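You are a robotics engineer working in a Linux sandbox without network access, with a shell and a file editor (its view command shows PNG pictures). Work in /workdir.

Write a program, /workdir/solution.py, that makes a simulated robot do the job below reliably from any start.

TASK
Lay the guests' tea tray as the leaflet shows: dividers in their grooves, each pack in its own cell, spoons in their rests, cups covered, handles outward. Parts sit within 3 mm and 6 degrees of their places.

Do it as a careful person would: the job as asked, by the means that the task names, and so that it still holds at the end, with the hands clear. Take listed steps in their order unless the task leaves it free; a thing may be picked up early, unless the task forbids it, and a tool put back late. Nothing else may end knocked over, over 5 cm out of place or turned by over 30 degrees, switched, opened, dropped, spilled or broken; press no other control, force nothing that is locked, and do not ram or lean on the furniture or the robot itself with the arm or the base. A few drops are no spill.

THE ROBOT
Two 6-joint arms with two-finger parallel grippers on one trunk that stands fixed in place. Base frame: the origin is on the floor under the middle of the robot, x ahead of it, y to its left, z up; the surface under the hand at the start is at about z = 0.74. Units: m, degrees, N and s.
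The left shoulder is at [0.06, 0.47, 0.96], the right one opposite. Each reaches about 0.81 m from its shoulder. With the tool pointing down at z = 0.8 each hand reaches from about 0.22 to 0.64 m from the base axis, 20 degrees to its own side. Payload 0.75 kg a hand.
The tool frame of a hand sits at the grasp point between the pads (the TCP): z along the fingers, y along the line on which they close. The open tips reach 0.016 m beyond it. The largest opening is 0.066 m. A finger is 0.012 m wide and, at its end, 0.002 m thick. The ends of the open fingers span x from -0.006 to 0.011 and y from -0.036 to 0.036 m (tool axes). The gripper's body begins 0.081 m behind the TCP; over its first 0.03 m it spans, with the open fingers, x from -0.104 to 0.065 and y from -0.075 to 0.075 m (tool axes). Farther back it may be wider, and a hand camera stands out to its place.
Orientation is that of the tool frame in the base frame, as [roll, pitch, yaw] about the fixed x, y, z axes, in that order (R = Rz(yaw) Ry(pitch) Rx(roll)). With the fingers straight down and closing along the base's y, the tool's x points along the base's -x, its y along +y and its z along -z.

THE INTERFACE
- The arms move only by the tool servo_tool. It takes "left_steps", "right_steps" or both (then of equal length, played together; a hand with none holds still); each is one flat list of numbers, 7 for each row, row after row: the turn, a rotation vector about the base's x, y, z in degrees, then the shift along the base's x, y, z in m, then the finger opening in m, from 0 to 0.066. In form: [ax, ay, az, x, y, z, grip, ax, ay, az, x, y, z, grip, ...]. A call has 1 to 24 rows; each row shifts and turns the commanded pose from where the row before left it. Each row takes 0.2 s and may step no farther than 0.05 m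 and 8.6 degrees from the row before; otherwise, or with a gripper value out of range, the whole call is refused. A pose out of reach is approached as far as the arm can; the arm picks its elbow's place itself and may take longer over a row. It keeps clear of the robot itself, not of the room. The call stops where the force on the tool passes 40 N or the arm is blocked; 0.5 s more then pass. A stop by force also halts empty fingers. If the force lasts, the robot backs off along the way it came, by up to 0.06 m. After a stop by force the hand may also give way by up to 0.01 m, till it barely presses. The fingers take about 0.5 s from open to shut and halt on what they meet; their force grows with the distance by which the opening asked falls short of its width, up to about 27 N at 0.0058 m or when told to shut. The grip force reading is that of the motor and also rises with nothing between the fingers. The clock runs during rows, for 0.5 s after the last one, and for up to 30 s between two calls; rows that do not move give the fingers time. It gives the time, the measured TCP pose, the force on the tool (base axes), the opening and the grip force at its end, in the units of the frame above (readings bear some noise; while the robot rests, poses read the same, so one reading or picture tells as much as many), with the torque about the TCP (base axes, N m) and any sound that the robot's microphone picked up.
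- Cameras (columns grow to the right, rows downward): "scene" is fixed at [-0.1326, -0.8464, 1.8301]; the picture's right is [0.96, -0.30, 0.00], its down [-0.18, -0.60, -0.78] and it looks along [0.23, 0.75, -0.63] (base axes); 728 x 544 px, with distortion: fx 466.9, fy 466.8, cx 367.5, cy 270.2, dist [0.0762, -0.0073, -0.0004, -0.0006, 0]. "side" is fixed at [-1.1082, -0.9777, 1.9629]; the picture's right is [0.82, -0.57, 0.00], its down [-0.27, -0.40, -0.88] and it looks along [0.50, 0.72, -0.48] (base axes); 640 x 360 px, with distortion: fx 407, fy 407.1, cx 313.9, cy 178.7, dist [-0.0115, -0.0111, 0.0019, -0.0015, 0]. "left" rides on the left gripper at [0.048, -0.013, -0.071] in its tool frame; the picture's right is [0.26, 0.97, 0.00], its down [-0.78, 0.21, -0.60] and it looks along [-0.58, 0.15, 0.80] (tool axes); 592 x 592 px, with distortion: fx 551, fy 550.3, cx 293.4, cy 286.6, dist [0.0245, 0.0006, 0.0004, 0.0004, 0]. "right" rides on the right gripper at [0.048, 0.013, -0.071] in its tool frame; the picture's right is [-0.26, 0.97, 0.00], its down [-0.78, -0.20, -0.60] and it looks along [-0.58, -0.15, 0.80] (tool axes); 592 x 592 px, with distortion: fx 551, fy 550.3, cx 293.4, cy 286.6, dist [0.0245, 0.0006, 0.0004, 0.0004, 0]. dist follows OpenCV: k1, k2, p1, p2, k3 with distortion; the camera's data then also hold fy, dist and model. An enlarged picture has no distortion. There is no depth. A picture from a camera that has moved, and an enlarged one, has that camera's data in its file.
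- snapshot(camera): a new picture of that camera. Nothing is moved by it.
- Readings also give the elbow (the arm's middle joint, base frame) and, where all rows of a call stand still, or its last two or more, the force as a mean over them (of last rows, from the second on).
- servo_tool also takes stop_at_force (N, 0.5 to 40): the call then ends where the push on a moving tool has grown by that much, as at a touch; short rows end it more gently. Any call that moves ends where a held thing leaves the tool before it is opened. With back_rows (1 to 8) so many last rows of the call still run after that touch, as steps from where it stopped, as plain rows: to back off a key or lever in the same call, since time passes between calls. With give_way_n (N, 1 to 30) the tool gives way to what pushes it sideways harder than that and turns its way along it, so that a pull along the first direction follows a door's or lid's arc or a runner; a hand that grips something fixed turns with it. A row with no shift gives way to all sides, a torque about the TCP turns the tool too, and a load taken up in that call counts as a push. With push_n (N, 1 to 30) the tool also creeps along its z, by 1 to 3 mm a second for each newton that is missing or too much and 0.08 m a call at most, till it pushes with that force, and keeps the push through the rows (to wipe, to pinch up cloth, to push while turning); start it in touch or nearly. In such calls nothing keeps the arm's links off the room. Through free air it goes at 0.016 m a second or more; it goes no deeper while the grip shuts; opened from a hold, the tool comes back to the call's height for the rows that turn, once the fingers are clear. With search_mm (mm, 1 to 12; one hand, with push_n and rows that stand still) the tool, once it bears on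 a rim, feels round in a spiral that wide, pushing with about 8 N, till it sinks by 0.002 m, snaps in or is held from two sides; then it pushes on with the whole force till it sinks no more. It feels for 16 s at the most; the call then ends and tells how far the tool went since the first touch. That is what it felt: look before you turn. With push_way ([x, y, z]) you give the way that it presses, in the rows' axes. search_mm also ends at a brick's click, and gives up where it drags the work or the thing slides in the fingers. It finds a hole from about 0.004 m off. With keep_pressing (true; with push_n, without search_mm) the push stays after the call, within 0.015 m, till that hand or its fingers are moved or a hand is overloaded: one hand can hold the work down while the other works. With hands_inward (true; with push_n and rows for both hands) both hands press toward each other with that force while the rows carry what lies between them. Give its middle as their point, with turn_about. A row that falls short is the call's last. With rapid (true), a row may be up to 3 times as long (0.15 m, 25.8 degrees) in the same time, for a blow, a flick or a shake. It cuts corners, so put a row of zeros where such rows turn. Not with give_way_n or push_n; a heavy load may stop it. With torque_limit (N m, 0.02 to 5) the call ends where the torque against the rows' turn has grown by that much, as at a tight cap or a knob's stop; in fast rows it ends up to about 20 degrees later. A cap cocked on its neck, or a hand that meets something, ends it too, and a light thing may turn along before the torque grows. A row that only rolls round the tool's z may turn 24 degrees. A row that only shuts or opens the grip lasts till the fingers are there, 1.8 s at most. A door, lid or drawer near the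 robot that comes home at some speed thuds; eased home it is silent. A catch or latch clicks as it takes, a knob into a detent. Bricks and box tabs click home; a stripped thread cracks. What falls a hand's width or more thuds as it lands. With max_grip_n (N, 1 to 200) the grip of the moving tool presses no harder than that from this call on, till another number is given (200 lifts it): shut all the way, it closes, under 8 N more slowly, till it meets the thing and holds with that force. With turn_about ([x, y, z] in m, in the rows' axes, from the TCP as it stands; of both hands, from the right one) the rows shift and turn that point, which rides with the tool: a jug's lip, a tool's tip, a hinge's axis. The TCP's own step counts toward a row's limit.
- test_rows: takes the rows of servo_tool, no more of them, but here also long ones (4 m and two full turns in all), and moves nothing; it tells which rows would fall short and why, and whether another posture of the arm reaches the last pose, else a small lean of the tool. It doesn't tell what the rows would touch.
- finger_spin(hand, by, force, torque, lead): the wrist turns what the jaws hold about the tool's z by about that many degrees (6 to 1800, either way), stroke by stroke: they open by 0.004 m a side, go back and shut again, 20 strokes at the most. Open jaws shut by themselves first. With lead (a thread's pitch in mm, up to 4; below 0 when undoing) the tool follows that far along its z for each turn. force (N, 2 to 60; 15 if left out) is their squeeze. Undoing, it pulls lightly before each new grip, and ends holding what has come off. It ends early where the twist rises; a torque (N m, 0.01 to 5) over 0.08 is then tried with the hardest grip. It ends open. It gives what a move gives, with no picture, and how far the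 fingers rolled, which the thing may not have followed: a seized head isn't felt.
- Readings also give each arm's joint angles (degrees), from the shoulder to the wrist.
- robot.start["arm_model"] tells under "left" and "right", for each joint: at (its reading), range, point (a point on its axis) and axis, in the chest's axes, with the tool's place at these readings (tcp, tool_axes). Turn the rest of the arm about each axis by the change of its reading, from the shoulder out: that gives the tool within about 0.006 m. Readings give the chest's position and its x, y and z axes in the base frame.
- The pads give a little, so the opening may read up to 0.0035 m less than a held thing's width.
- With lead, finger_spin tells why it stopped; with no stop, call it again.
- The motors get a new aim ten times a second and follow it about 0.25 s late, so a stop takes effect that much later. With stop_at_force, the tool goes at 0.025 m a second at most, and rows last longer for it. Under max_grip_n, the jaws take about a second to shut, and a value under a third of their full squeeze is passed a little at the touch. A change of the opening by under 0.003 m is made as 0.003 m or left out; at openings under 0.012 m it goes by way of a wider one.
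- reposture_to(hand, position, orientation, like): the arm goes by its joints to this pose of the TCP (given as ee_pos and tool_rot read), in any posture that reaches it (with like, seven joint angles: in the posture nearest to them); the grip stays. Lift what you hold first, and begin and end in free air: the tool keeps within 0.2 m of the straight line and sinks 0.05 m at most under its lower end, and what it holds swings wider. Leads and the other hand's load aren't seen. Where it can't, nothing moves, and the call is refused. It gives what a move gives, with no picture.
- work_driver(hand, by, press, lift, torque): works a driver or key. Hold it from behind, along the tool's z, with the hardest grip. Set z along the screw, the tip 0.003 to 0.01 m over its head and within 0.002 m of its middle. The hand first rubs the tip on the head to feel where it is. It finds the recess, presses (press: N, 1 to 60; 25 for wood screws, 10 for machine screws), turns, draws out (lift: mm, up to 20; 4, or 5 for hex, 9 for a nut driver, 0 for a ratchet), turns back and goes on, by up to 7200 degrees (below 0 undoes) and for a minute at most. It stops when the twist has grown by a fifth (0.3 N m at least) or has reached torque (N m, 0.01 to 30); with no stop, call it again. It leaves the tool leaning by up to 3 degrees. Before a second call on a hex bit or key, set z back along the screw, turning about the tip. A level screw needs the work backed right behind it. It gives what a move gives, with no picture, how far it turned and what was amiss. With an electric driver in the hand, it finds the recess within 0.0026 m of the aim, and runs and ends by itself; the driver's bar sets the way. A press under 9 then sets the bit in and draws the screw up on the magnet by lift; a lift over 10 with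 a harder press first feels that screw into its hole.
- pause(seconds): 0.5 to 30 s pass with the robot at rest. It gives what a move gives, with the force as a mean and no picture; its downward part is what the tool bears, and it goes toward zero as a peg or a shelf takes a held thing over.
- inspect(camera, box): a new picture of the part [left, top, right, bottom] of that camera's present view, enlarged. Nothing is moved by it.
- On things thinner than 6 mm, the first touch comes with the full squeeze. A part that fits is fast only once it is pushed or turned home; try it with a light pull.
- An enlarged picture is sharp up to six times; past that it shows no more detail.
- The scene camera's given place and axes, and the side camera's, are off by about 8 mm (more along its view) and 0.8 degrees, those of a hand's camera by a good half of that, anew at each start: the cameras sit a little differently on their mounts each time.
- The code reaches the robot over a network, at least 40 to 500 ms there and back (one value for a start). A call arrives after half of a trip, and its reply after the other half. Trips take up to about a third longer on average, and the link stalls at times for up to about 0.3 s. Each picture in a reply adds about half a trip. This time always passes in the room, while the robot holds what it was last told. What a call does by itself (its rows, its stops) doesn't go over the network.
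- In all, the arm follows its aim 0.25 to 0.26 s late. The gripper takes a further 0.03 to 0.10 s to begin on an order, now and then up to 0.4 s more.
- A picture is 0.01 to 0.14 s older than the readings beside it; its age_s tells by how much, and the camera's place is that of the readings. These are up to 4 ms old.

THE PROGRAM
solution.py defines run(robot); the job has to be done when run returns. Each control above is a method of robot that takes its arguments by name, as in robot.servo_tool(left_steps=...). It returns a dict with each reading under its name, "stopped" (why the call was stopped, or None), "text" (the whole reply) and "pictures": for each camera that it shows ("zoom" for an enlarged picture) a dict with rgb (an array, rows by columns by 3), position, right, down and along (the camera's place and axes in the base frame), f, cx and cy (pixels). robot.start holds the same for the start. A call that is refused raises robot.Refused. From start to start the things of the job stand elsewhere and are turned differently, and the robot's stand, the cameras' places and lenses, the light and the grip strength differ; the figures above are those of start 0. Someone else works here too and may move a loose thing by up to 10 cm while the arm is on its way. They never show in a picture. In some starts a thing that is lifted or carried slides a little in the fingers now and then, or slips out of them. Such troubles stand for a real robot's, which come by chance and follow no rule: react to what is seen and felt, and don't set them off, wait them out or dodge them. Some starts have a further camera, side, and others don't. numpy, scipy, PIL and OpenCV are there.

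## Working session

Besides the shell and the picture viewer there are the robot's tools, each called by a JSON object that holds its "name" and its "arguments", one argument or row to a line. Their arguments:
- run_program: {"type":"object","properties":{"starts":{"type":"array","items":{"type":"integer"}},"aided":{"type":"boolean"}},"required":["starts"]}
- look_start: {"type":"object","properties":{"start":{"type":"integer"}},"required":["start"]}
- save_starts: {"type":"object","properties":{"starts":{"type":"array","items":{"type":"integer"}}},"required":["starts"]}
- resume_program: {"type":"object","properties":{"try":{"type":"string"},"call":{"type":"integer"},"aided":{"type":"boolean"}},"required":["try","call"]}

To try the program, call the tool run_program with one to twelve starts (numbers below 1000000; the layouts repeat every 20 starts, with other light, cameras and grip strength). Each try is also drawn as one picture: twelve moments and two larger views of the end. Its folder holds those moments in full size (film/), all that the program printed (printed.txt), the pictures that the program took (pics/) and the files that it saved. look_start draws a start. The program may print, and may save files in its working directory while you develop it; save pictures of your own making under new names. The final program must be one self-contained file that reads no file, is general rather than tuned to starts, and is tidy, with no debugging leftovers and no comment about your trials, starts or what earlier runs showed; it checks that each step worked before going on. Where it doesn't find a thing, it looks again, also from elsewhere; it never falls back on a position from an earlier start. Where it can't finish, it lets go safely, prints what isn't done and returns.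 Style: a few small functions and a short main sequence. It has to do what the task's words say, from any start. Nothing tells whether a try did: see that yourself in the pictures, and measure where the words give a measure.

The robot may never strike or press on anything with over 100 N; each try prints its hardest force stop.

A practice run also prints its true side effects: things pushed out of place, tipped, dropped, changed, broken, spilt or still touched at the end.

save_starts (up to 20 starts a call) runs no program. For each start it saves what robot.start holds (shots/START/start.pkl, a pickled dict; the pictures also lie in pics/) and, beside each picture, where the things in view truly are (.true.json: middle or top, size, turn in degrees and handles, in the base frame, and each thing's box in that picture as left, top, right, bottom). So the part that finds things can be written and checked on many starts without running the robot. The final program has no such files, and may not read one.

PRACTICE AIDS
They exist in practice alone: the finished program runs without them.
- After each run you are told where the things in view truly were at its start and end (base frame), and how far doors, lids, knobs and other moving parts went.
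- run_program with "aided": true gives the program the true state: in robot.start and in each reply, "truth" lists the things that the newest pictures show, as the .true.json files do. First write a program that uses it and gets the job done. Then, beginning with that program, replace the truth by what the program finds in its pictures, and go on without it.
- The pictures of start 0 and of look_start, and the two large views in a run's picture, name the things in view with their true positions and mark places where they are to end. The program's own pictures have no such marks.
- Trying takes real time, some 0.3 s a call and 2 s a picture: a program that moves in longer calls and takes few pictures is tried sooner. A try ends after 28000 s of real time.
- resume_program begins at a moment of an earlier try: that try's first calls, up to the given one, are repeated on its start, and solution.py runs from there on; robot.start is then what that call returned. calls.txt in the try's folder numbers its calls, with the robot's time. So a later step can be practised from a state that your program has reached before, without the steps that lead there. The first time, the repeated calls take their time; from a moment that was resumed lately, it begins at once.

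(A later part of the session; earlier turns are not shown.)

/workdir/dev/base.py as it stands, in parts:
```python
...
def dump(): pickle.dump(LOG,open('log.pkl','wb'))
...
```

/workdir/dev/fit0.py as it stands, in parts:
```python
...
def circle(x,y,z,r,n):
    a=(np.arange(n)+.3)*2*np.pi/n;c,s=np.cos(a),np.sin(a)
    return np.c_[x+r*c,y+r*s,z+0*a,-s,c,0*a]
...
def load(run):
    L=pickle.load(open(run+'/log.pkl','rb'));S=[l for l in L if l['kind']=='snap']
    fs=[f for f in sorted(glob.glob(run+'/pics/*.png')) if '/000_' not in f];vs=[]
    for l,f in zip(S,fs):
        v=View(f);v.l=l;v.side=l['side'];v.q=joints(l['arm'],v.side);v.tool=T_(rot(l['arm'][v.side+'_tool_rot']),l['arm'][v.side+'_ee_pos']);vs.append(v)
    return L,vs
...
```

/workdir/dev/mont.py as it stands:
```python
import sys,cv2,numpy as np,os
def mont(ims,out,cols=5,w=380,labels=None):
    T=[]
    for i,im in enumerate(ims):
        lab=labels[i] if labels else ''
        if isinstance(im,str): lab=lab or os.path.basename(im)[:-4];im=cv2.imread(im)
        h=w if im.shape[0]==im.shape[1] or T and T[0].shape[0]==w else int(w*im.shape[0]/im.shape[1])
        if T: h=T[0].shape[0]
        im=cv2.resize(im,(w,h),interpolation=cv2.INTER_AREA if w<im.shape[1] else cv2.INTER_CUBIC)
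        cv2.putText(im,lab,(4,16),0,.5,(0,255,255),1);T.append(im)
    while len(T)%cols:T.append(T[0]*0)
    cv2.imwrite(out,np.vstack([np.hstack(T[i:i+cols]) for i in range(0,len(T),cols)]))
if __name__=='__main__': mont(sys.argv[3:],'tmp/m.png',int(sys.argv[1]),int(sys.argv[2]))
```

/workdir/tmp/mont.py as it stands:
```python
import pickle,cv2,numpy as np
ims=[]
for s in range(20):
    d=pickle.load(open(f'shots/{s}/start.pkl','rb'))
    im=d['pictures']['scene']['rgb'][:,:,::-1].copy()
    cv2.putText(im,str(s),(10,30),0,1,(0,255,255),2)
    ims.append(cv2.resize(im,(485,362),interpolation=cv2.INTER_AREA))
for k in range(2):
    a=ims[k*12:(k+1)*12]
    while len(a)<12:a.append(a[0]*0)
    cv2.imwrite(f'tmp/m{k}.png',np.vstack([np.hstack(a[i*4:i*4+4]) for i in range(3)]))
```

```bash
mkdir -p /workdir/src && cd /workdir/src && cat > a_geom.py <<'E'
"""Lays the guests' tea tray as the leaflet shows.

The hand cameras find the tray and the parts by fitting their known shapes to the pictures.
The tray also serves as the target on which both arms are calibrated.
Lengths are metres (shapes are written in millimetres), angles degrees, poses 4 x 4 matrices.
"""
import heapq
import itertools

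import cv2
import numpy as np
from scipy.optimize import least_squares
from scipy.spatial import ConvexHull
from scipy.spatial.transform import Rotation

MM = 0.001
TABLE = 0.74
BOARD = TABLE + 0.008
OPEN = 0.066


# ---------------------------------------------------------------- poses

def turn(axis, angle):
    i, j = {"x": (1, 2), "y": (2, 0), "z": (0, 1)}[axis]
    a = np.radians(angle)
    T = np.tile(np.eye(4), np.shape(a) + (1, 1))
    T[..., i, i] = T[..., j, j] = np.cos(a)
    T[..., j, i], T[..., i, j] = np.sin(a), -np.sin(a)
    return T


def shift(x=0.0, y=0.0, z=0.0):
    p = np.stack(np.broadcast_arrays(x, y, z), -1)
    T = np.tile(np.eye(4), p.shape[:-1] + (1, 1))
    T[..., :3, 3] = p
    return T


def pose(R, p):
    T = shift(*p)
    T[:3, :3] = R
    return T


def twist(x):
    """The pose with rotation vector x[:3] (radians) and shift x[3:]."""
    return pose(Rotation.from_rotvec(x[:3]).as_matrix(), x[3:])


def untwist(T):
    return np.r_[Rotation.from_matrix(T[:3, :3]).as_rotvec(), T[:3, 3]]


def inv(T):
    return np.linalg.inv(T)


def moved(T, points):
    return points @ np.swapaxes(T[..., :3, :3], -1, -2) + T[..., None, :3, 3]


def norm(v):
    return np.linalg.norm(v, axis=-1)


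def unit(v):
    return v / (norm(v)[..., None] + 1e-12)


def heading(T):
    return np.degrees(np.arctan2(T[1, 0], T[0, 0]))


def tilt(T):
    return np.degrees(np.arccos(np.clip(T[..., 2, 2], -1, 1)))


def spread(degrees, millimetres):
    """Standard deviations of a twist."""
    return np.r_[np.radians(degrees) * np.ones(3), np.multiply(millimetres, MM) * np.ones(3)]


# ---------------------------------------------------------------- kinematics

UPPER, FORE, HAND, BEND = 0.30594, 0.3, 0.1997, 11.31
SIGN = {"left": -1, "right": 1}
JOINT_LOW, JOINT_HIGH = (-100, -98, 24, -125, 12, -168), (150, 66, 168, 125, 121, 168)


def shoulder(side):
    return np.array([0.06, -SIGN[side] * 0.47, 0.96])


def links(side, q):
    """Poses of the elbow, the wrist and the tool at joint angles q."""
    s, q = SIGN[side], np.moveaxis(q, -1, 0)
    elbow = shift(*shoulder(side)) @ turn("z", s * q[0]) @ turn("y", q[1] + BEND) @ shift(z=UPPER)
    wrist = elbow @ turn("y", q[2] - BEND - 90) @ shift(FORE)
    hand = wrist @ turn("x", s * q[3]) @ turn("y", q[4]) @ turn("x", s * q[5])
    return elbow, wrist, hand @ turn("y", 90) @ shift(z=HAND)


def forward(side, q):
    return links(side, q)[2]


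def inverse(side, T):
    """Joint angles for tool poses; beyond its reach the arm comes out stretched."""
    s, w = SIGN[side], T[..., :3, 3] - HAND * T[..., :3, 2] - shoulder(side)
    waist = np.degrees(np.arctan2(w[..., 1], w[..., 0]))
    bend = np.arccos(np.clip((norm(w) ** 2 - UPPER ** 2 - FORE ** 2) / (2 * UPPER * FORE), -1, 1))
    lift = np.arctan2(norm(w[..., :2]), w[..., 2]) - np.arctan2(FORE * np.sin(bend), UPPER + FORE * np.cos(bend))
    M = turn("y", 90 - np.degrees(lift + bend)) @ turn("z", -waist) @ T @ turn("y", -90)
    return np.stack([s * waist, np.degrees(lift) - BEND, np.degrees(bend) + BEND,
                     s * np.degrees(np.arctan2(M[..., 1, 0], -M[..., 2, 0])),
                     np.degrees(np.arccos(np.clip(M[..., 0, 0], -1, 1))),
                     s * np.degrees(np.arctan2(M[..., 0, 1], M[..., 0, 2]))], -1)


def slack(q):
    """Degrees left to the nearest joint limit."""
    return np.minimum(q - JOINT_LOW, JOINT_HIGH - q).min(-1)

E
cat > b_shape.py <<'E'

# ---------------------------------------------------------------- shapes

def edge(a, b, n1, n2, sharp=True, step=4.0):
    """Samples of an edge as rows of point, direction, the two faces' normals and sharpness."""
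    a, b = np.array(a, float), np.array(b, float)
    count = max(1, int(norm(b - a) / step))
    along = (np.arange(count)[:, None] + 0.5) / count
    return np.c_[(a + along * (b - a)) * MM, np.tile(np.r_[unit(b - a), n1, n2, sharp], (count, 1))]


def block(x0, x1, y0, y1, z0, z1, step=4.0):
    ends, axes, rows = np.sort([[x0, x1], [y0, y1], [z0, z1]]), np.eye(3), []
    for k, m, n in itertools.product(range(3), (0, 1), (0, 1)):
        i, j = (k + 1) % 3, (k + 2) % 3
        base = axes[i] * ends[i, m] + axes[j] * ends[j, n]
        rows.append(edge(base + axes[k] * ends[k, 0], base + axes[k] * ends[k, 1],
                         axes[i] * (2 * m - 1), axes[j] * (2 * n - 1), step=step))
    return np.vstack(rows), np.array(list(itertools.product(*ends))) * MM


def lathe(*profile, at=np.eye(4), facets=40):
    """A round body from (radius, height) points that run from its foot over its outside."""
    line = np.array([(r, 0, z) for r, z in profile], float)
    normals = np.cross((0, 1, 0), unit(np.diff(line, axis=0)))
    rings = [np.r_[p * MM, 0, 1, 0, m, n, m @ n < 0.8] for p, m, n in zip(line[1:-1], normals, normals[1:])]
    half = turn("z", 180 / facets)[:3, :3]
    ribs = [edge(a, b, half @ n, n @ half, False) for a, b, n in zip(line, line[1:], normals) if abs(n[2]) < 0.99]
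    rows = np.vstack(rings + ribs)
    turns = turn("z", np.arange(facets) * 360 / facets)
    rows = np.vstack([placed(at @ T, rows) for T in turns])
    return rows, moved(at @ turns[::2], line * MM).reshape(-1, 3)


def placed(T, rows):
    vectors = rows[:, :12].reshape(-1, 4, 3) @ T[:3, :3].T
    vectors[:, 0] += T[:3, 3]
    vectors[:, 1] = unit(vectors[:, 1])
    return np.c_[vectors.reshape(-1, 12), rows[:, 12]]


class Shape:
    """A union of convex pieces: its edge samples, and the corners and planes of each piece."""

    def __init__(self, *pieces, marks=()):
        self.hulls = [corners[ConvexHull(corners).vertices] for _, corners in pieces]
        planes = [np.unique(ConvexHull(h).equations.round(6), axis=0) for h in self.hulls]
        self.planes, self.firsts = np.vstack(planes), np.cumsum([0] + [len(p) for p in planes[:-1]])
        self.corners = np.vstack(self.hulls)
        self.radius = norm(self.corners).max()
        rows = np.vstack([rows for rows, _ in pieces])
        p, m, n = rows[:, :3], rows[:, 6:9] * MM / 5, rows[:, 9:12] * MM / 5
        filled = sum(self.depth(p + step) > 0 for step in (m + n, m - n, n - m))
        self.edges = np.vstack([rows[(filled % 2 == 0) | (abs((m * n).sum(1)) > 1e-9)], *marks])

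    def depth(self, points):
        """How far points lie inside the shape (negative: outside)."""
        beyond = points @ self.planes[:, :3].T + self.planes[:, 3]
        return -np.maximum.reduceat(beyond, self.firsts, axis=1).min(1)

    def hides(self, points, eye, margin):
        """Which points the shape, grown by the margin, hides from the eye."""
        a = points @ self.planes[:, :3].T + self.planes[:, 3] - margin
        b = self.planes[:, :3] @ eye + self.planes[:, 3] - margin
        cross = a / (a - b + 1e-12)
        enters = np.maximum.reduceat(np.where(a > 0, np.where(b > 0, 2, cross), 0), self.firsts, axis=1)
        leaves = np.minimum.reduceat(np.where(b > 0, cross, 1), self.firsts, axis=1)
        return (enters < leaves).any(1)

E
cat > ../dev/meas_shapes.py <<'E'
def ring(x,y,z,r,n=40):
    a=np.arange(n)*2*np.pi/n;c,s=np.cos(a),np.sin(a);o=0*a
    return np.c_[(x+r*c)*MM,(y+r*s)*MM,z*MM+o,-s,c,o,o,o,o+1,-c,-s,o,o+1]
def tray_shape():
    P=[block(-170,170,-120,120,0,20,7)]
    for s in(-1,1):
        P+=[block(-170,170,114*s,120*s,20,26,7),block(164*s,170*s,-114,114,20,26,7)]
        P+=[block(-156,4,76+29*s,76+33*s,20,50,5),block(-76+74*s,-76+80*s,47,105,20,50,5)]
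        P+=[block(a,b,76+25*s,76+29*s,20,50) for a,b in((-150,-116.5),(-111.5,-78.5),(-73.5,-40.5),(-35.5,-2))]
        for y in(-29,-90):
            P+=[block(50*s-10.2,50*s+10.2,y-3,y+3,20,32,3)]+[block(50*s+6.3*k,50*s+10.2*k,y-3,y+3,32,38,3) for k in(-1,1)]
    return Shape(*P,marks=[ring(110,68,20,27),ring(108,-40,20,31),ring(-108,-40,20,31),ring(0,-18,20,17,30),ring(0,-78,20,17,30)])
E
cat > c_view.py <<'E'

# ---------------------------------------------------------------- fitting shapes to pictures

class View:
    """A picture with the pose of its camera."""

    def __init__(self, picture):
        self.rgb = np.ascontiguousarray(picture["rgb"], np.uint8)
        axes = np.array([picture["right"], picture["down"], picture["along"]]).T
        self.read = self.pose = pose(Rotation.from_matrix(axes).as_matrix(), picture["position"])
        self.focal = np.array([picture["f"], picture.get("fy", picture["f"])])
        self.centre = np.array([picture["cx"], picture["cy"]])
        self.lens = np.array(picture.get("dist", np.zeros(5)))
        self.blind = np.zeros(self.rgb.shape[:2], np.uint8)

    def project(self, points):
        c = moved(inv(self.pose), points)
        xy = np.clip(c[..., :2] / np.maximum(c[..., 2:], 1e-4), -3, 3)
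        r, (k1, k2, p1, p2, _) = (xy * xy).sum(-1, keepdims=True), self.lens
        return (xy * (1 + k1 * r + k2 * r * r + 2 * xy @ [[p2], [p1]]) + r * (p2, p1)) * self.focal + self.centre

    def shows(self, pixels):
        size = np.array(self.blind.shape[::-1])
        at = np.clip(pixels, 0, size - 1).astype(int)
        return ((pixels > 4) & (pixels < size - 5)).all(-1) & (self.blind[at[..., 1], at[..., 0]] == 0)

    def outline(self, shape, T, others=()):
        """The visible edge samples of a shape: points in its frame, pixels and pixel normals."""
        eye, e = (inv(T) @ self.pose)[:3, 3], shape.edges
        a, b = (((eye - e[:, :3]) * e[:, k:k + 3]).sum(1) > 0 for k in (6, 9))
        e = e[np.where(e[:, 12] > 0, a | b, a != b)]
        e = e[self.shows(self.project(moved(T, e[:, :3])))]
        e = e[~shape.hides(e[:, :3], eye, -0.4 * MM)]
        for other, at, margin in others:
            back = inv(at)
            e = e[~other.hides(moved(back @ T, e[:, :3]), (back @ self.pose)[:3, 3], margin)]
        pixels = self.project(moved(T, e[:, :3]))
        along = unit(self.project(moved(T, e[:, :3] + 1e-4 * e[:, 3:6])) - pixels)
        return e[:, :3], pixels, along[:, ::-1] * (-1, 1)

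    def nearest_edges(self, pixels, normals, reach):
        """Offset along each normal to the likeliest edge, and that edge's clarity (0 to 1)."""
        half = int(3 * reach + 3)
        steps, side = np.arange(-half, half + 1), normals[:, None, ::-1] * (1, -1)
        lines = pixels[:, None] + steps[:, None] * normals[:, None]
        strips = [cv2.remap(self.rgb, (lines + k * side).astype(np.float32), None, cv2.INTER_LINEAR,
                            borderMode=cv2.BORDER_REPLICATE).astype(np.float32) for k in (-2.6, -1.3, 0, 1.3, 2.6)]
        mean = sum(strips) / 5
        across = norm(mean[:, 2:] - mean[:, :-2])
        lengthwise = norm(strips[0] + strips[1] - strips[3] - strips[4])[:, 2:-2] / 2
        before, here, after = across[:, :-2], across[:, 1:-1], across[:, 2:]
        contrast = np.maximum(here - 0.5 * lengthwise, 0) / (mean[:, 2:-2].mean(2) + 25)
        clarity = ((here >= after) & (here > before)) * contrast ** 2 / (contrast ** 2 + 0.15 ** 2)
        at = np.arange(len(pixels)), (clarity * np.exp(-0.3 * (steps[2:-2] / reach) ** 2)).argmax(1)
        fine = 0.5 * (before - after)[at] / ((before + after - 2 * here)[at] - 1e-6)
        return steps[2:-2][at[1]] + np.clip(fine, -0.5, 0.5), clarity[at]

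    def sensitivity(self, T, points, normals):
        """How a twist of the pose T moves its points along their pixel normals."""
        C = inv(self.pose) @ T
        c, n = moved(C, points), normals * self.focal
        g = np.c_[n / c[:, 2:], -(n * c[:, :2]).sum(1) / c[:, 2] ** 2] @ C[:3, :3]
        return np.c_[np.cross(points, g), g]


def fit(shape, start, views, reaches, freedom, others=()):
    """Fits a pose to the pictures' edges, coarse to fine. Gives pose, share of edges met, information."""
    T, prior = start, np.diag(freedom ** -2.0)
    for reach in reaches:
        rows = []
        for view in views:
            points, pixels, normals = view.outline(shape, T, others)
            if len(points):
                rows.append(np.c_[view.sensitivity(T, points, normals), np.array(view.nearest_edges(pixels, normals, reach)).T])
        if not rows:
            return start, 0.0, prior
        rows = np.vstack(rows)
        J, offset, clarity, x = rows[:, :6], rows[:, 6], rows[:, 7], np.zeros(6)
        for _ in range(4):
            weight = clarity / (1 + ((offset - J @ x) / (0.8 * reach)) ** 2) ** 2 / reach ** 2
            information = J.T @ (J * weight[:, None]) + prior
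            x = np.linalg.solve(information, J.T @ (weight * offset) - prior @ untwist(inv(start) @ T))
        T = T @ twist(x)
    return T, (clarity * np.exp(-0.5 * (offset - J @ x) ** 2)).sum() / (len(rows) + 15), information

E
cat > ../dev/off.py <<'E'
"""offline helpers on top of src/*"""
import sys,os,glob,json,pickle,time
sys.path.insert(0,'/workdir/dev')
from mont import mont
def src(*names):
    for n in names: exec(compile(open(n).read(),n,'exec'),globals())
src('/workdir/src/a_geom.py','/workdir/src/b_shape.py','/workdir/src/c_view.py')
np.set_printoptions(precision=3,suppress=True,linewidth=200)
def read_tool(r,side): return pose(Rotation.from_euler('xyz',r[side+'_tool_rot'],degrees=True).as_matrix(),r[side+'_ee_pos'])
def pic(f):
    c=json.load(open(f[:-3]+'json'));c['rgb']=cv2.imread(f)[...,::-1];return c
def load_old(run):
    L=pickle.load(open(run+'/log.pkl','rb'));S=[l for l in L if l['kind']=='snap']
    fs=[f for f in sorted(glob.glob(run+'/pics/*.png')) if '/000_' not in f];vs=[]
    for l,f in zip(S,fs):
        v=View(pic(f));v.name=os.path.basename(f)[:-4];v.side=l['side'];v.tool=read_tool(l['arm'],v.side);v.width=l['arm'][v.side+'_width'];v.l=l;vs.append(v)
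    return L,vs
def darkmask(vs):
    m=np.percentile([v.rgb.max(2) for v in vs],85,axis=0)<45
    m=cv2.dilate(cv2.morphologyEx(m.astype(np.uint8),cv2.MORPH_CLOSE,np.ones((41,41))),np.ones((13,13)))
    for v in vs: v.blind=m
def draw(v,items,s=1,box=None,gamma=.7,others=()):
    im=(255*(v.rgb[...,::-1]/255)**gamma).astype(np.uint8)
    x0,y0,w=(0,0,im.shape[0]) if box is None else box
    M=np.array([[s,0,-x0*s],[0,s,-y0*s]],float);im=cv2.warpAffine(im,M,(int(w*s*(im.shape[1]/im.shape[0] if box is None else 1)),int(w*s)),flags=cv2.INTER_CUBIC)
    for k,(sh,T) in enumerate(items):
        _,u,n=v.outline(sh,T,others)
        for p in (u-(x0,y0))*s: cv2.circle(im,tuple(np.int32(p*16)),15,[(0,255,255),(255,0,255),(0,0,255),(255,255,0)][k%4],-1,cv2.LINE_AA,4)
    return im
def crop(v,sh,T,size=400,pad=1.25,items=None,**k):
    u=v.project(moved(T,sh.corners));c=(u.min(0)+u.max(0))/2;w=(u.max(0)-u.min(0)).max()*pad
    return cv2.resize(draw(v,[(sh,T)] if items is None else items,size/w,(c[0]-w/2,c[1]-w/2,w),**k),(size,size))
E
cd /workdir && cat > dev/m1.py <<'E'
import off;from off import *
exec(open('dev/meas_shapes.py').read())
L,vs=load_old('runs/004_start6')
for s in SIGN: darkmask([v for v in vs if v.side==s])
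TR=tray_shape();print(len(TR.edges),len(TR.planes))
Ts=pickle.load(open('tmp/cams6.pkl','rb'));W=shift(.378,.139,.74)@turn('z',-90)
use=vs[:24]+vs[-8:];t=time.time()
for v in use:
    v.T,v.sc,v.H=fit(TR,v.pose@inv(Ts[v.name]),[v],[2,1.5,1,1],spread(1,5))
print(time.time()-t,np.round([v.sc for v in use],2))
def cam(v,x):
    q=inverse(v.side,v.tool);return forward(v.side,q+x[:6])@inv(forward(v.side,q))@v.read@twist(x[6:12]*spread(1,1))
def res(x):
    out=[];Wx=W@twist(x[24:]*spread(1,1))
    for v in use:
        y=x[:12] if v.side=='left' else x[12:24]
        C=Wx@inv(v.T)@v.read;D=shift(z=.2);e=untwist(inv(cam(v,y)@D)@C@D);out+=[*(e/spread(.15,.5))]
    return np.r_[out,x[:24]/np.tile([2,2,2,2,2,4,.4,.4,.4,4,4,4],2),x[24:]/[.02,.02,2,3,3,.1]]
r=least_squares(res,np.zeros(30),loss='soft_l1');e=r.fun[:6*len(use)].reshape(-1,6)*[.15,.15,.15,.5,.5,.5]
print(np.sqrt((e[:24]**2).mean(0)),np.sqrt((e[24:]**2).mean(0)));print(r.x.reshape(-1,6).round(2))
print(np.sqrt(np.diag(np.linalg.inv(r.jac.T@r.jac))).reshape(-1,6).round(2))
pickle.dump({v.name:cam(v,r.x[:12] if v.side=='left' else r.x[12:24]) for v in vs},open('tmp/cal6.pkl','wb'))
pickle.dump(r.x,open('tmp/x6.pkl','wb'))
mont([draw(v,[(TR,v.T)]) for v in (use[3],use[12],use[26])],'tmp/m.png',3,560)
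E
PYTHONPATH=dev python dev/m1.py
```

```text
Traceback (most recent call last):
  File "/workdir/dev/m1.py", line 1, in <module>
    import off;from off import *
    ^^^^^^^^^^
  File "/workdir/dev/off.py", line 4, in <module>
    from mont import mont
  File "/workdir/dev/mont.py", line 1, in <module>
    import sys,cv2,numpy as np,os
ModuleNotFoundError: No module named 'cv2'
```

View /workdir/tmp/m.png

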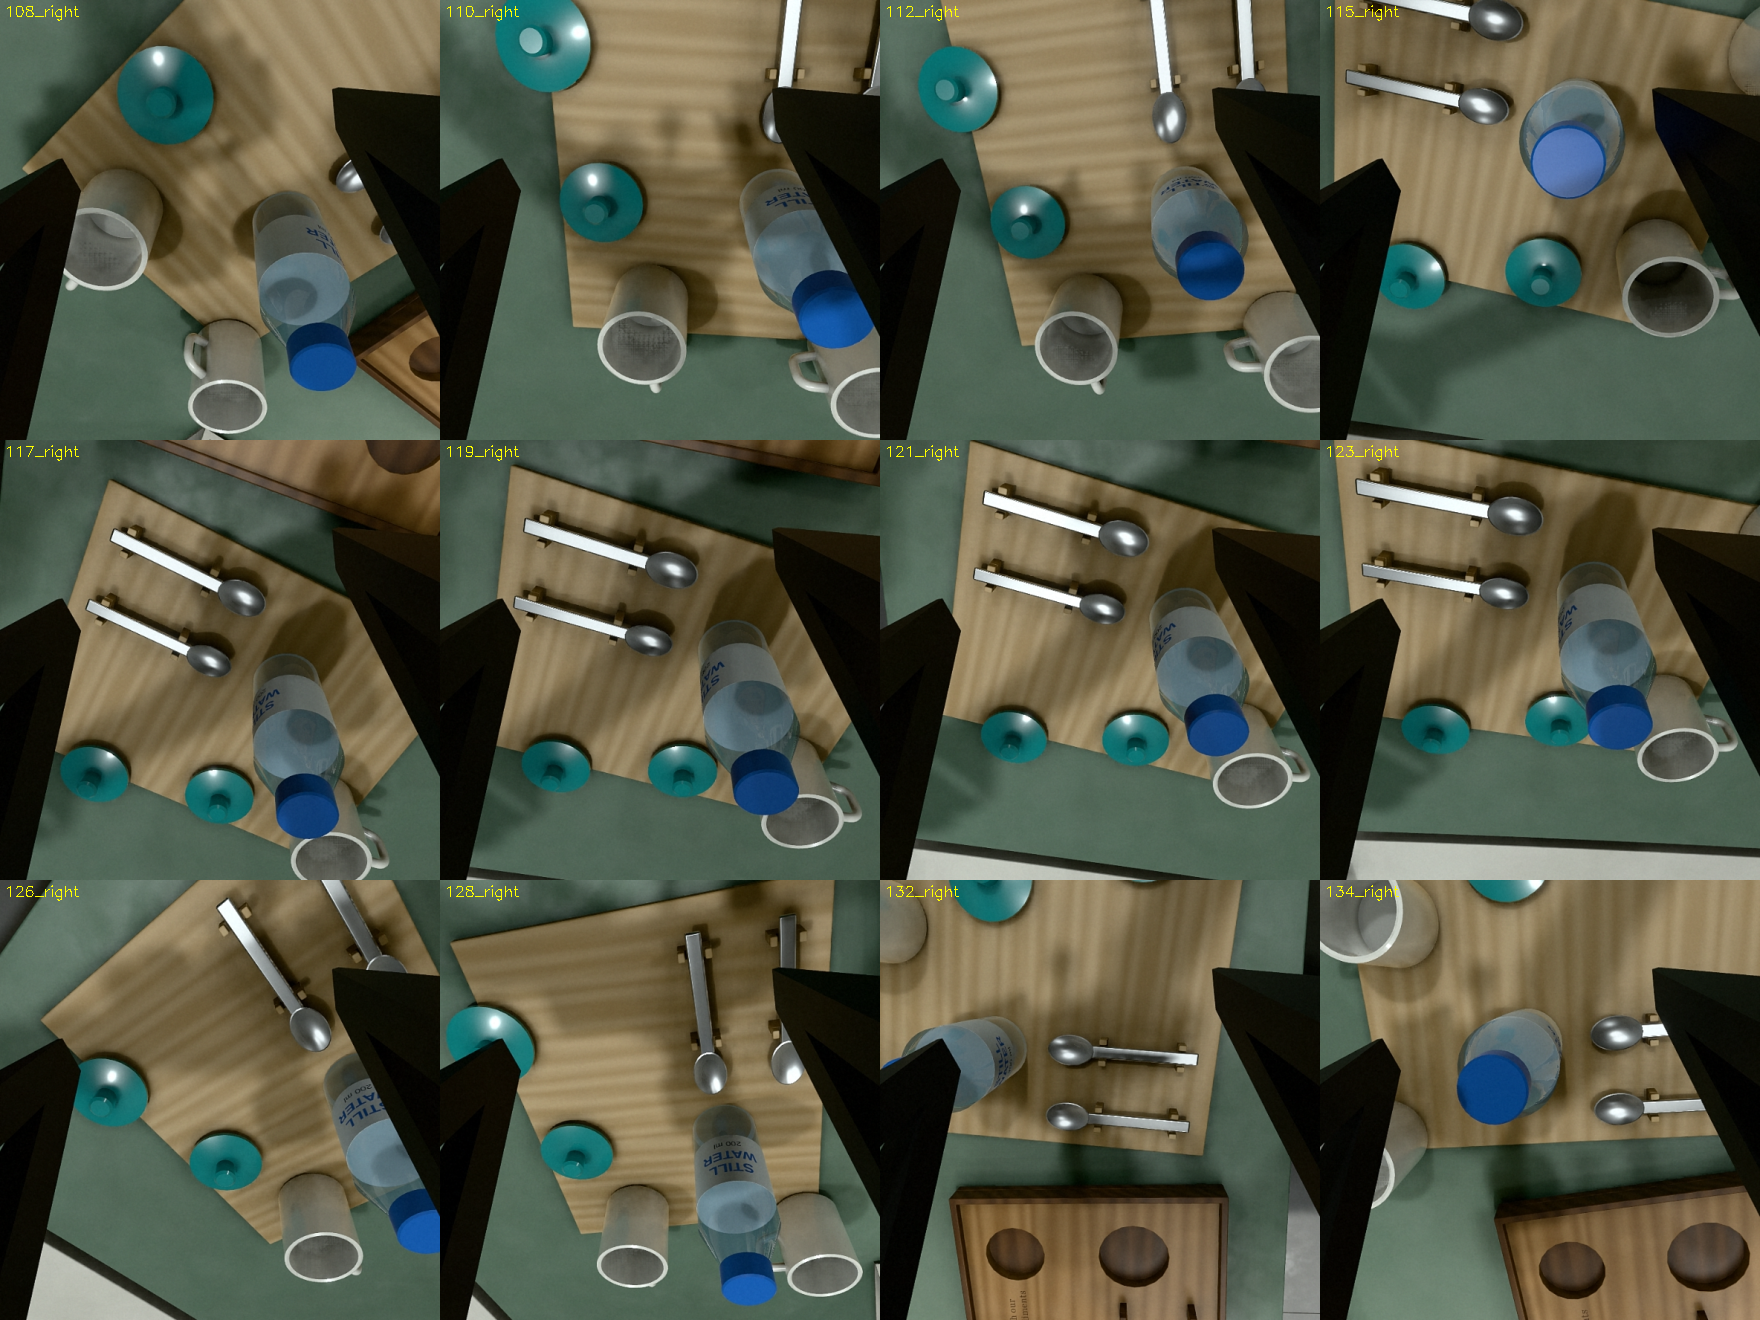

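```bash
cd /workdir && rm -f tmp/m.png && python dev/m1.py
```

```text
1728 174
0.6539242267608643 [0.67 0.74 0.73 0.74 0.72 0.73 0.75 0.71 0.71 0.74 0.66 0.7  0.7  0.72 0.69 0.67 0.63 0.66 0.66 0.75 0.72 0.76 0.74 0.65 0.76 0.81 0.81 0.81 0.82 0.81 0.8  0.82]
[0.099 0.098 0.061 0.228 0.286 0.316] [0.047 0.062 0.024 0.09  0.162 0.212]
[[-0.17 -0.15  0.04  1.61 -0.98 -5.5 ]
 [ 0.17 -0.11 -0.08  6.32  2.45  1.97]
 [-0.11  0.04 -0.08 -0.72  0.45  2.37]
 [-0.74  0.36  0.22  3.42  0.51 -1.71]
 [ 0.15  0.2  -0.66  1.3   1.8   0.01]]
[[0.1  0.1  0.14 0.07 0.09 0.43]
 [0.04 0.25 0.33 0.39 0.36 0.48]
 [0.08 0.19 0.37 0.11 0.28 0.55]
 [0.1  0.33 0.42 0.69 0.86 1.19]
 [0.09 0.07 0.11 0.64 0.81 0.1 ]]
```

```bash
cd /workdir && cat > dev/m2h.py <<'E'
import off;from off import *
exec(open('dev/meas_shapes.py').read())
L,vs=load_old('runs/004_start6')
for s in SIGN: darkmask([v for v in vs if v.side==s])
C=pickle.load(open('tmp/cal6.pkl','rb'))
for v in vs: v.pose=C[v.name]
LB=vs[24:38];RB=vs[38:52]
def best(views,sh,T,n):
    sc=[]
    for v in views:
        u=v.project(moved(T,sh.corners));sc.append(v.shows(u).mean()**3*np.ptp(u,axis=0).max())
    return [views[i] for i in np.argsort(sc)[::-1][:n]]
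def measure(make,P,free,poses,views,reaches=(4,3,2,2,1.5,1.5,1,1,1),pf=spread([.01,.01,5],[3,3,.01]),others=()):
    P=dict(P);poses=list(poses)
    for reach in reaches:
        sh=make(P);D=[make({**P,k:P[k]+.002}) for k in free];rows=[]
        for k,d in zip(free,D): assert len(d.edges)==len(sh.edges),k
        K=len(free);N=K+6*len(poses);idx={tuple(p):i for i,p in enumerate(sh.edges[:,:3])}
        obs=[]
        for i,T in enumerate(poses):
            for v in views:
                pts,u,n=v.outline(sh,T,others)
                if len(pts)<12: continue
                j=[idx[tuple(p)] for p in pts];S=v.sensitivity(T,pts,n);o,c=v.nearest_edges(u,n,reach)
                J=np.zeros((len(pts),N));J[:,K+6*i:K+6*i+6]=S
                for k,d in enumerate(D): J[:,k]=(S[:,3:]*(d.edges[j,:3]-pts)).sum(1)/.002
                obs.append((J,n,o,c,[np.zeros(2)]))
        x=np.zeros(N)
        for _ in range(5):
            H=np.diag(np.r_[np.full(K,1/3.**2),np.tile(pf**-2.,len(poses))]);g=np.zeros(N);sc=[]
            for J,n,o,c,s in obs:
                r=o-J@x-n@s[0];w=c/(1+(r/(.8*reach))**2)**2/reach**2
                A=np.linalg.inv(n.T@(n*w[:,None])+np.eye(2)*2);B=J.T@(n*w[:,None])
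                H+=J.T@(J*w[:,None])-B@A@B.T;g+=J.T@(w*o)-B@A@n.T@(w*o);s[0]=A@n.T@(w*(o-J@x));sc.append((c*np.exp(-.5*r*r)).mean())
            x=np.linalg.solve(H,g)
        for k,n in enumerate(free): P[n]+=x[k]
        poses=[T@twist(x[K+6*i:K+6*i+6]) for i,T in enumerate(poses)]
    sd=np.sqrt(np.diag(np.linalg.inv(H)))
    print('score',np.mean(sc).round(2),' '.join(f'{k}={P[k]:.2f}({sd[i]:.2f})' for i,k in enumerate(free)),[(T[:3,3].round(4),heading(T).round(1)) for T in poses])
    return P,poses
def at(x,y,yaw=0,z=.748): return shift(x,y,z)@turn('z',yaw)
E
cat > dev/m2.py <<'E'
from m2h import *
def cyl(r,h): return Shape(lathe((0,0),(r,0),(r,h),(0,h)))
ims=[]
for sh,Ts,V in [(cyl(18.5,27),[at(.295,.407),at(.31,.561)],LB),(cyl(31,29),[at(.43,-.287),at(.317,-.305)],RB),(cyl(30,66),[at(.567,-.11),at(.516,-.262)],RB),(cyl(26,142),[at(.443,-.161)],RB)]:
    c=[]
    for T in Ts:
        for v in V:
            u=v.project(moved(T,sh.corners));d=unit(v.pose[:3,3]-T[:3,3])
            c.append((v.shows(u).mean()**6*(1-d[2]**2)*np.ptp(u,axis=0).max(),v,T))
    c.sort(key=lambda a:-a[0])
    ims+=[crop(v,sh,T,400,1.3,items=[]) for _,v,T in c[:4]]
mont(ims,'tmp/m.png',4,400)
E
python dev/m2.py
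```

```text
(no output)
```

View /workdir/tmp/m.png

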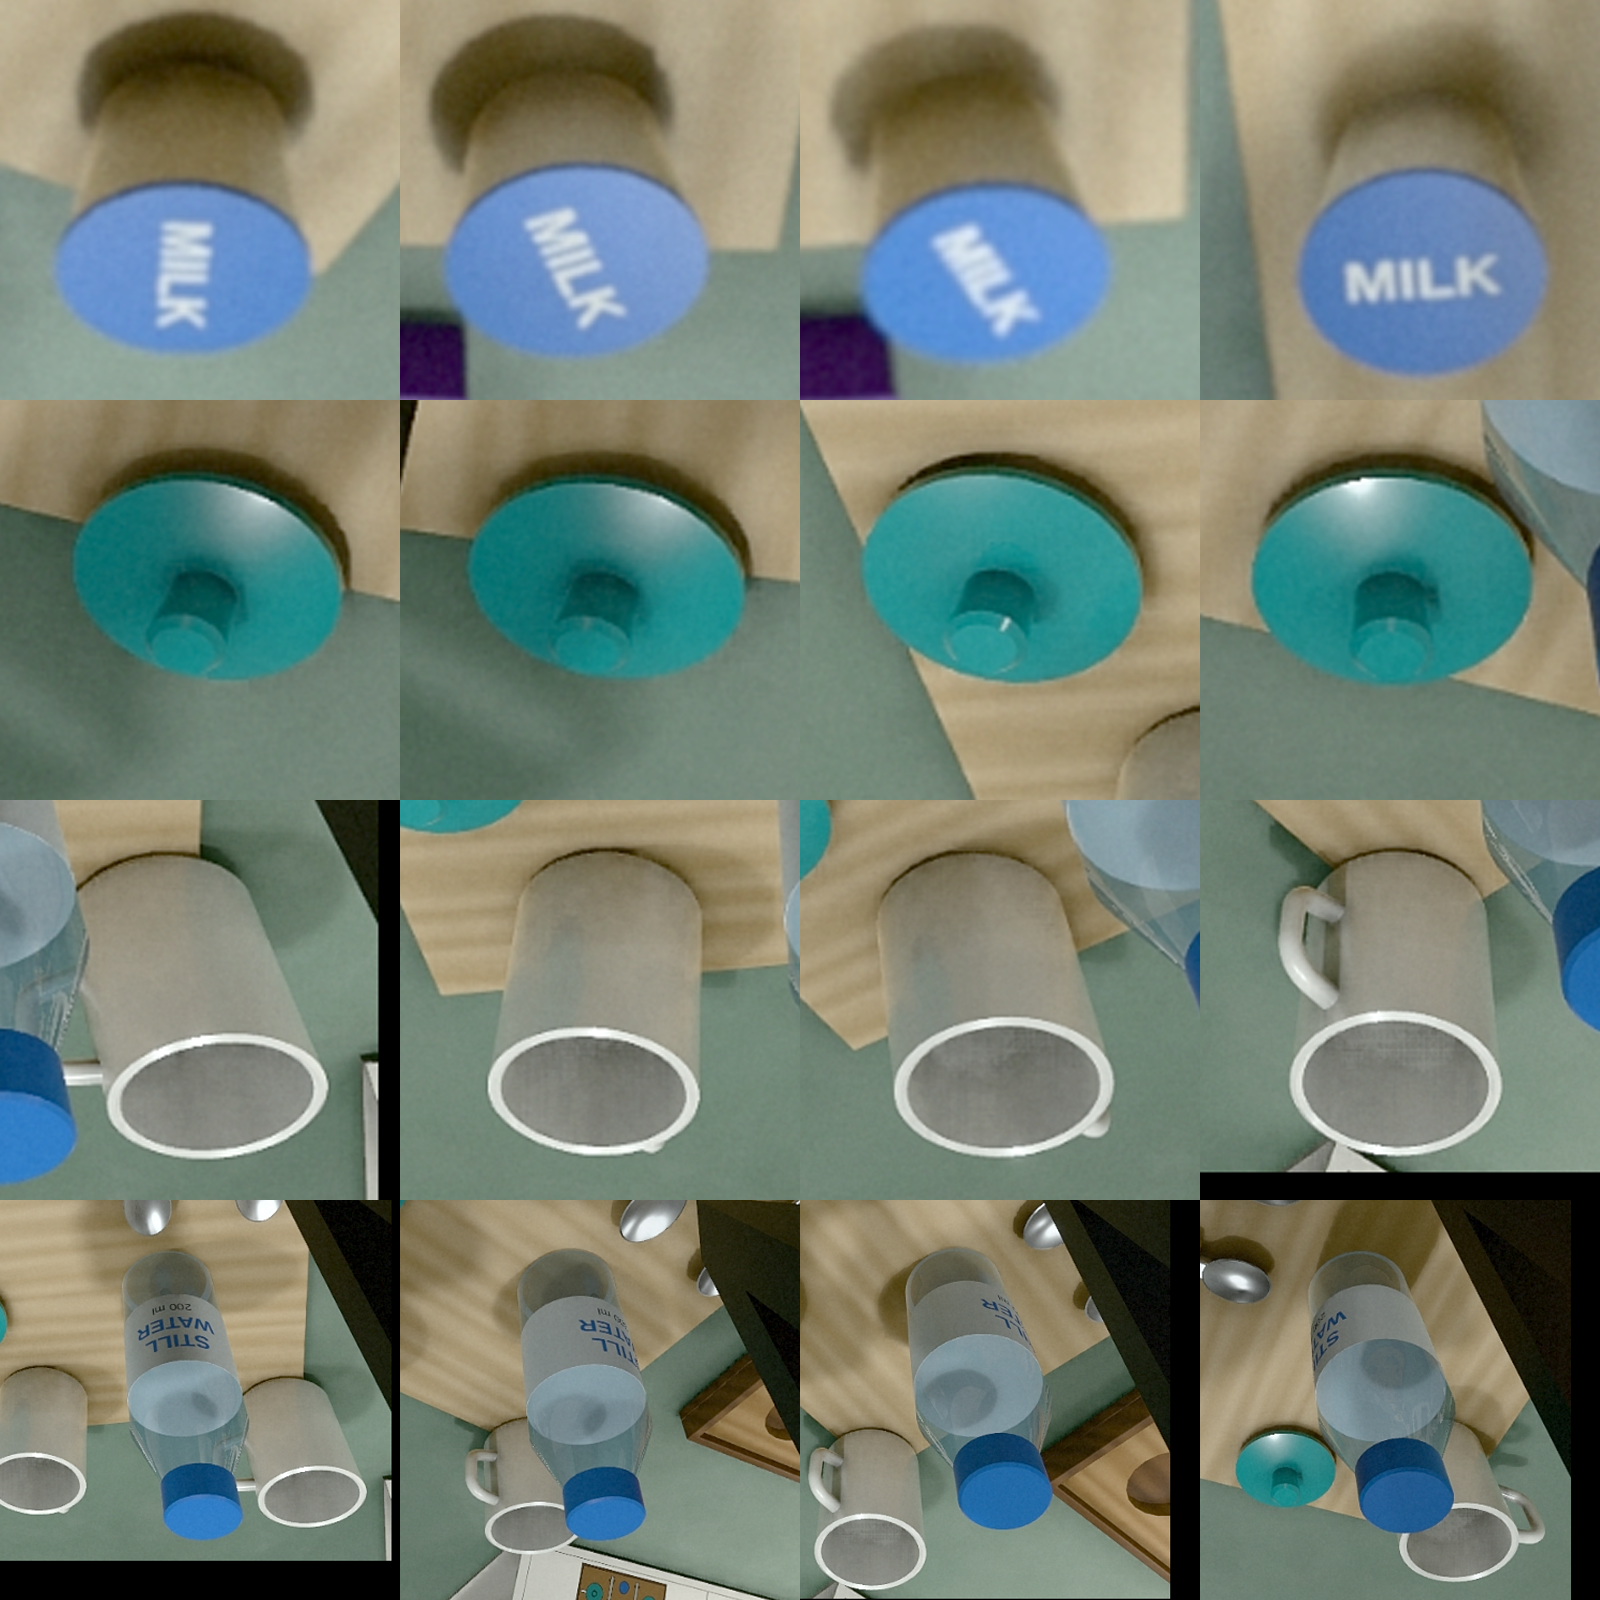

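```bash
cd /workdir && rm -f tmp/m.png && cat > dev/m3.py <<'E'
from m2h import *
def rod(a,b,r):
    a,b=np.array(a,float),np.array(b,float);d=b-a;l=norm(d)
    return lathe((0,0),(r,0),(r,l),(0,l),at=shift(*a*MM)@turn('y',np.degrees(np.arctan2(d[0],d[2]))),facets=12)
def smooth(piece): e,c=piece;return e[e[:,12]==0],c
def G(p): return type('o',(),p)
def milk(p): g=G(p);return Shape(lathe((0,0),(g.r0,0),(g.r1,g.z0),(0,g.z0)),lathe((0,g.z0),(g.r,g.z0),(g.r,g.z1),(0,g.z1)))
def cover(p): g=G(p);return Shape(lathe((0,0),(25,0),(25,g.z0),(0,g.z0)),lathe((0,g.z0),(g.r,g.z0),(g.r,g.z1),(g.k,g.z2),(0,g.z2)),lathe((0,g.z2),(g.k,g.z2),(g.k,g.z3),(g.k2,g.z4),(0,g.z4)))
def cup(p):
    g=G(p);H=[(30,0,g.a0),(g.b,0,g.b0),(g.c,0,g.c0),(g.c2,0,g.c1),(g.b2,0,g.b1),(30,0,g.a1)]
    return Shape(lathe((0,0),(g.r0,0),(g.r,g.h),(0,g.h)),*[smooth(rod(a,b,g.t)) for a,b in zip(H,H[1:])],marks=[ring(0,0,g.h,g.ri)])
def paint(r,z):
    e=ring(0,0,z,r);e[:,6:9]=e[:,9:12]=-e[:,9:12];return e
def bottle(p): g=G(p);return Shape(lathe((0,0),(g.r0,0),(g.r,g.z1),(g.n,g.z2),(0,g.z2)),lathe((0,g.c0),(g.c,g.c0),(g.c,g.c1),(0,g.c1)),marks=[paint(g.r,g.l0),paint(g.r,g.l1)])
ims=[]
for make,P,Ts,V in [(milk,dict(r0=15.1,r1=17.1,z0=26.1,r=18.5,z1=27.1),[at(.295,.407),at(.31,.561)],LB),
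  (cover,dict(z0=5.1,r=31,z1=7.6,k=8,z2=12.1,z3=27.1,k2=6.5,z4=29),[at(.43,-.287),at(.317,-.305)],RB),
  (cup,dict(r0=29.5,r=30,h=66,ri=26.5,a0=14,b=43,b0=17,c=49.5,c0=24,c2=49.5,c1=45,b2=43,b1=52,a1=54,t=3.5),[at(.567,-.11,-99),at(.516,-.262,4)],RB),
  (bottle,dict(r0=25.5,r=26,z1=98,n=13,z2=122,c0=126.1,c=14.5,c1=142.3,l0=30,l1=75),[at(.443,-.161)],RB)]:
    P,Ts=measure(make,P,list(P),Ts,V);sh=make(P);c=[]
    for T in Ts:
        for v in V:
            u=v.project(moved(T,sh.corners));d=unit(v.pose[:3,3]-T[:3,3])
            c.append((v.shows(u).mean()**6*(1.3-d[2]**2)*np.ptp(u,axis=0).max(),v,T))
    c.sort(key=lambda a:-a[0])
    ims+=[crop(v,sh,T,400,1.1) for _,v,T in c[:8:2]]
mont(ims,'tmp/m.png',4,400)
E
time python dev/m3.py
```

```text
Traceback (most recent call last):
  File "/workdir/dev/m3.py", line 20, in <module>
    P,Ts=measure(make,P,list(P),Ts,V);sh=make(P);c=[]
         ~~~~~~~^^^^^^^^^^^^^^^^^^^^^
  File "/workdir/dev/m2h.py", line 17, in measure
    for k,d in zip(free,D): assert len(d.edges)==len(sh.edges),k
                                   ^^^^^^^^^^^^^^^^^^^^^^^^^^^
AssertionError: z1

real	0m2.316s
user	0m2.385s
sys	0m0.088s
```

View /workdir/tmp/m.png

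```text
The path /workdir/tmp/m.png does not exist. Please provide a valid path.
```

```bash
cd /workdir && python - <<'E'
s=open('dev/m2h.py').read()
s=s.replace("        for k,d in zip(free,D): assert len(d.edges)==len(sh.edges),k\n","        from scipy.spatial import cKDTree\n        DD=[]\n        for d in D:\n            ds,j=cKDTree(d.edges[:,:3]).query(sh.edges[:,:3]);DD.append((d.edges[j,:3]-sh.edges[:,:3])*(ds<1e-5)[:,None])\n")
s=s.replace("for k,d in enumerate(D): J[:,k]=(S[:,3:]*(d.edges[j,:3]-pts)).sum(1)/.002","for k,d in enumerate(DD): J[:,k]=(S[:,3:]*d[j]).sum(1)/.002")
open('dev/m2h.py','w').write(s)
E
time python dev/m3.py
```

```text
score 0.7 r0=13.62(0.08) r1=18.38(0.09) z0=29.32(0.09) r=18.41(0.04) z1=29.32(0.18) [(array([0.298, 0.405, 0.748]), np.float64(-2.7)), (array([0.314, 0.559, 0.748]), np.float64(-0.2))]
score 0.67 z0=8.57(0.16) r=30.95(0.03) z1=8.54(0.14) k=7.92(0.07) z2=12.48(0.19) z3=20.48(2.19) k2=6.91(0.03) z4=28.79(0.14) [(array([ 0.429, -0.289,  0.748]), np.float64(-2.5)), (array([ 0.316, -0.306,  0.748]), np.float64(-0.2))]
score 0.7 r0=29.95(0.06) r=30.03(0.03) h=65.86(0.11) ri=26.44(0.03) a0=16.06(0.73) b=41.90(1.46) b0=19.41(0.79) c=48.89(0.44) c0=26.84(1.01) c2=48.85(0.34) c1=45.61(2.02) b2=43.70(2.28) b1=51.06(0.68) a1=53.71(0.53) t=1.88(0.10) [(array([ 0.568, -0.112,  0.748]), np.float64(-97.5)), (array([ 0.515, -0.264,  0.748]), np.float64(4.9))]
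score 0.68 r0=25.80(0.05) r=26.32(0.04) z1=98.49(0.24) n=14.92(0.04) z2=127.84(0.12) c0=127.95(2.99) c=14.97(0.02) c1=140.95(0.09) l0=39.90(0.22) l1=76.26(0.25) [(array([ 0.443, -0.163,  0.748]), np.float64(-5.1))]
real	0m5.703s
user	0m5.753s
sys	0m0.112s
```

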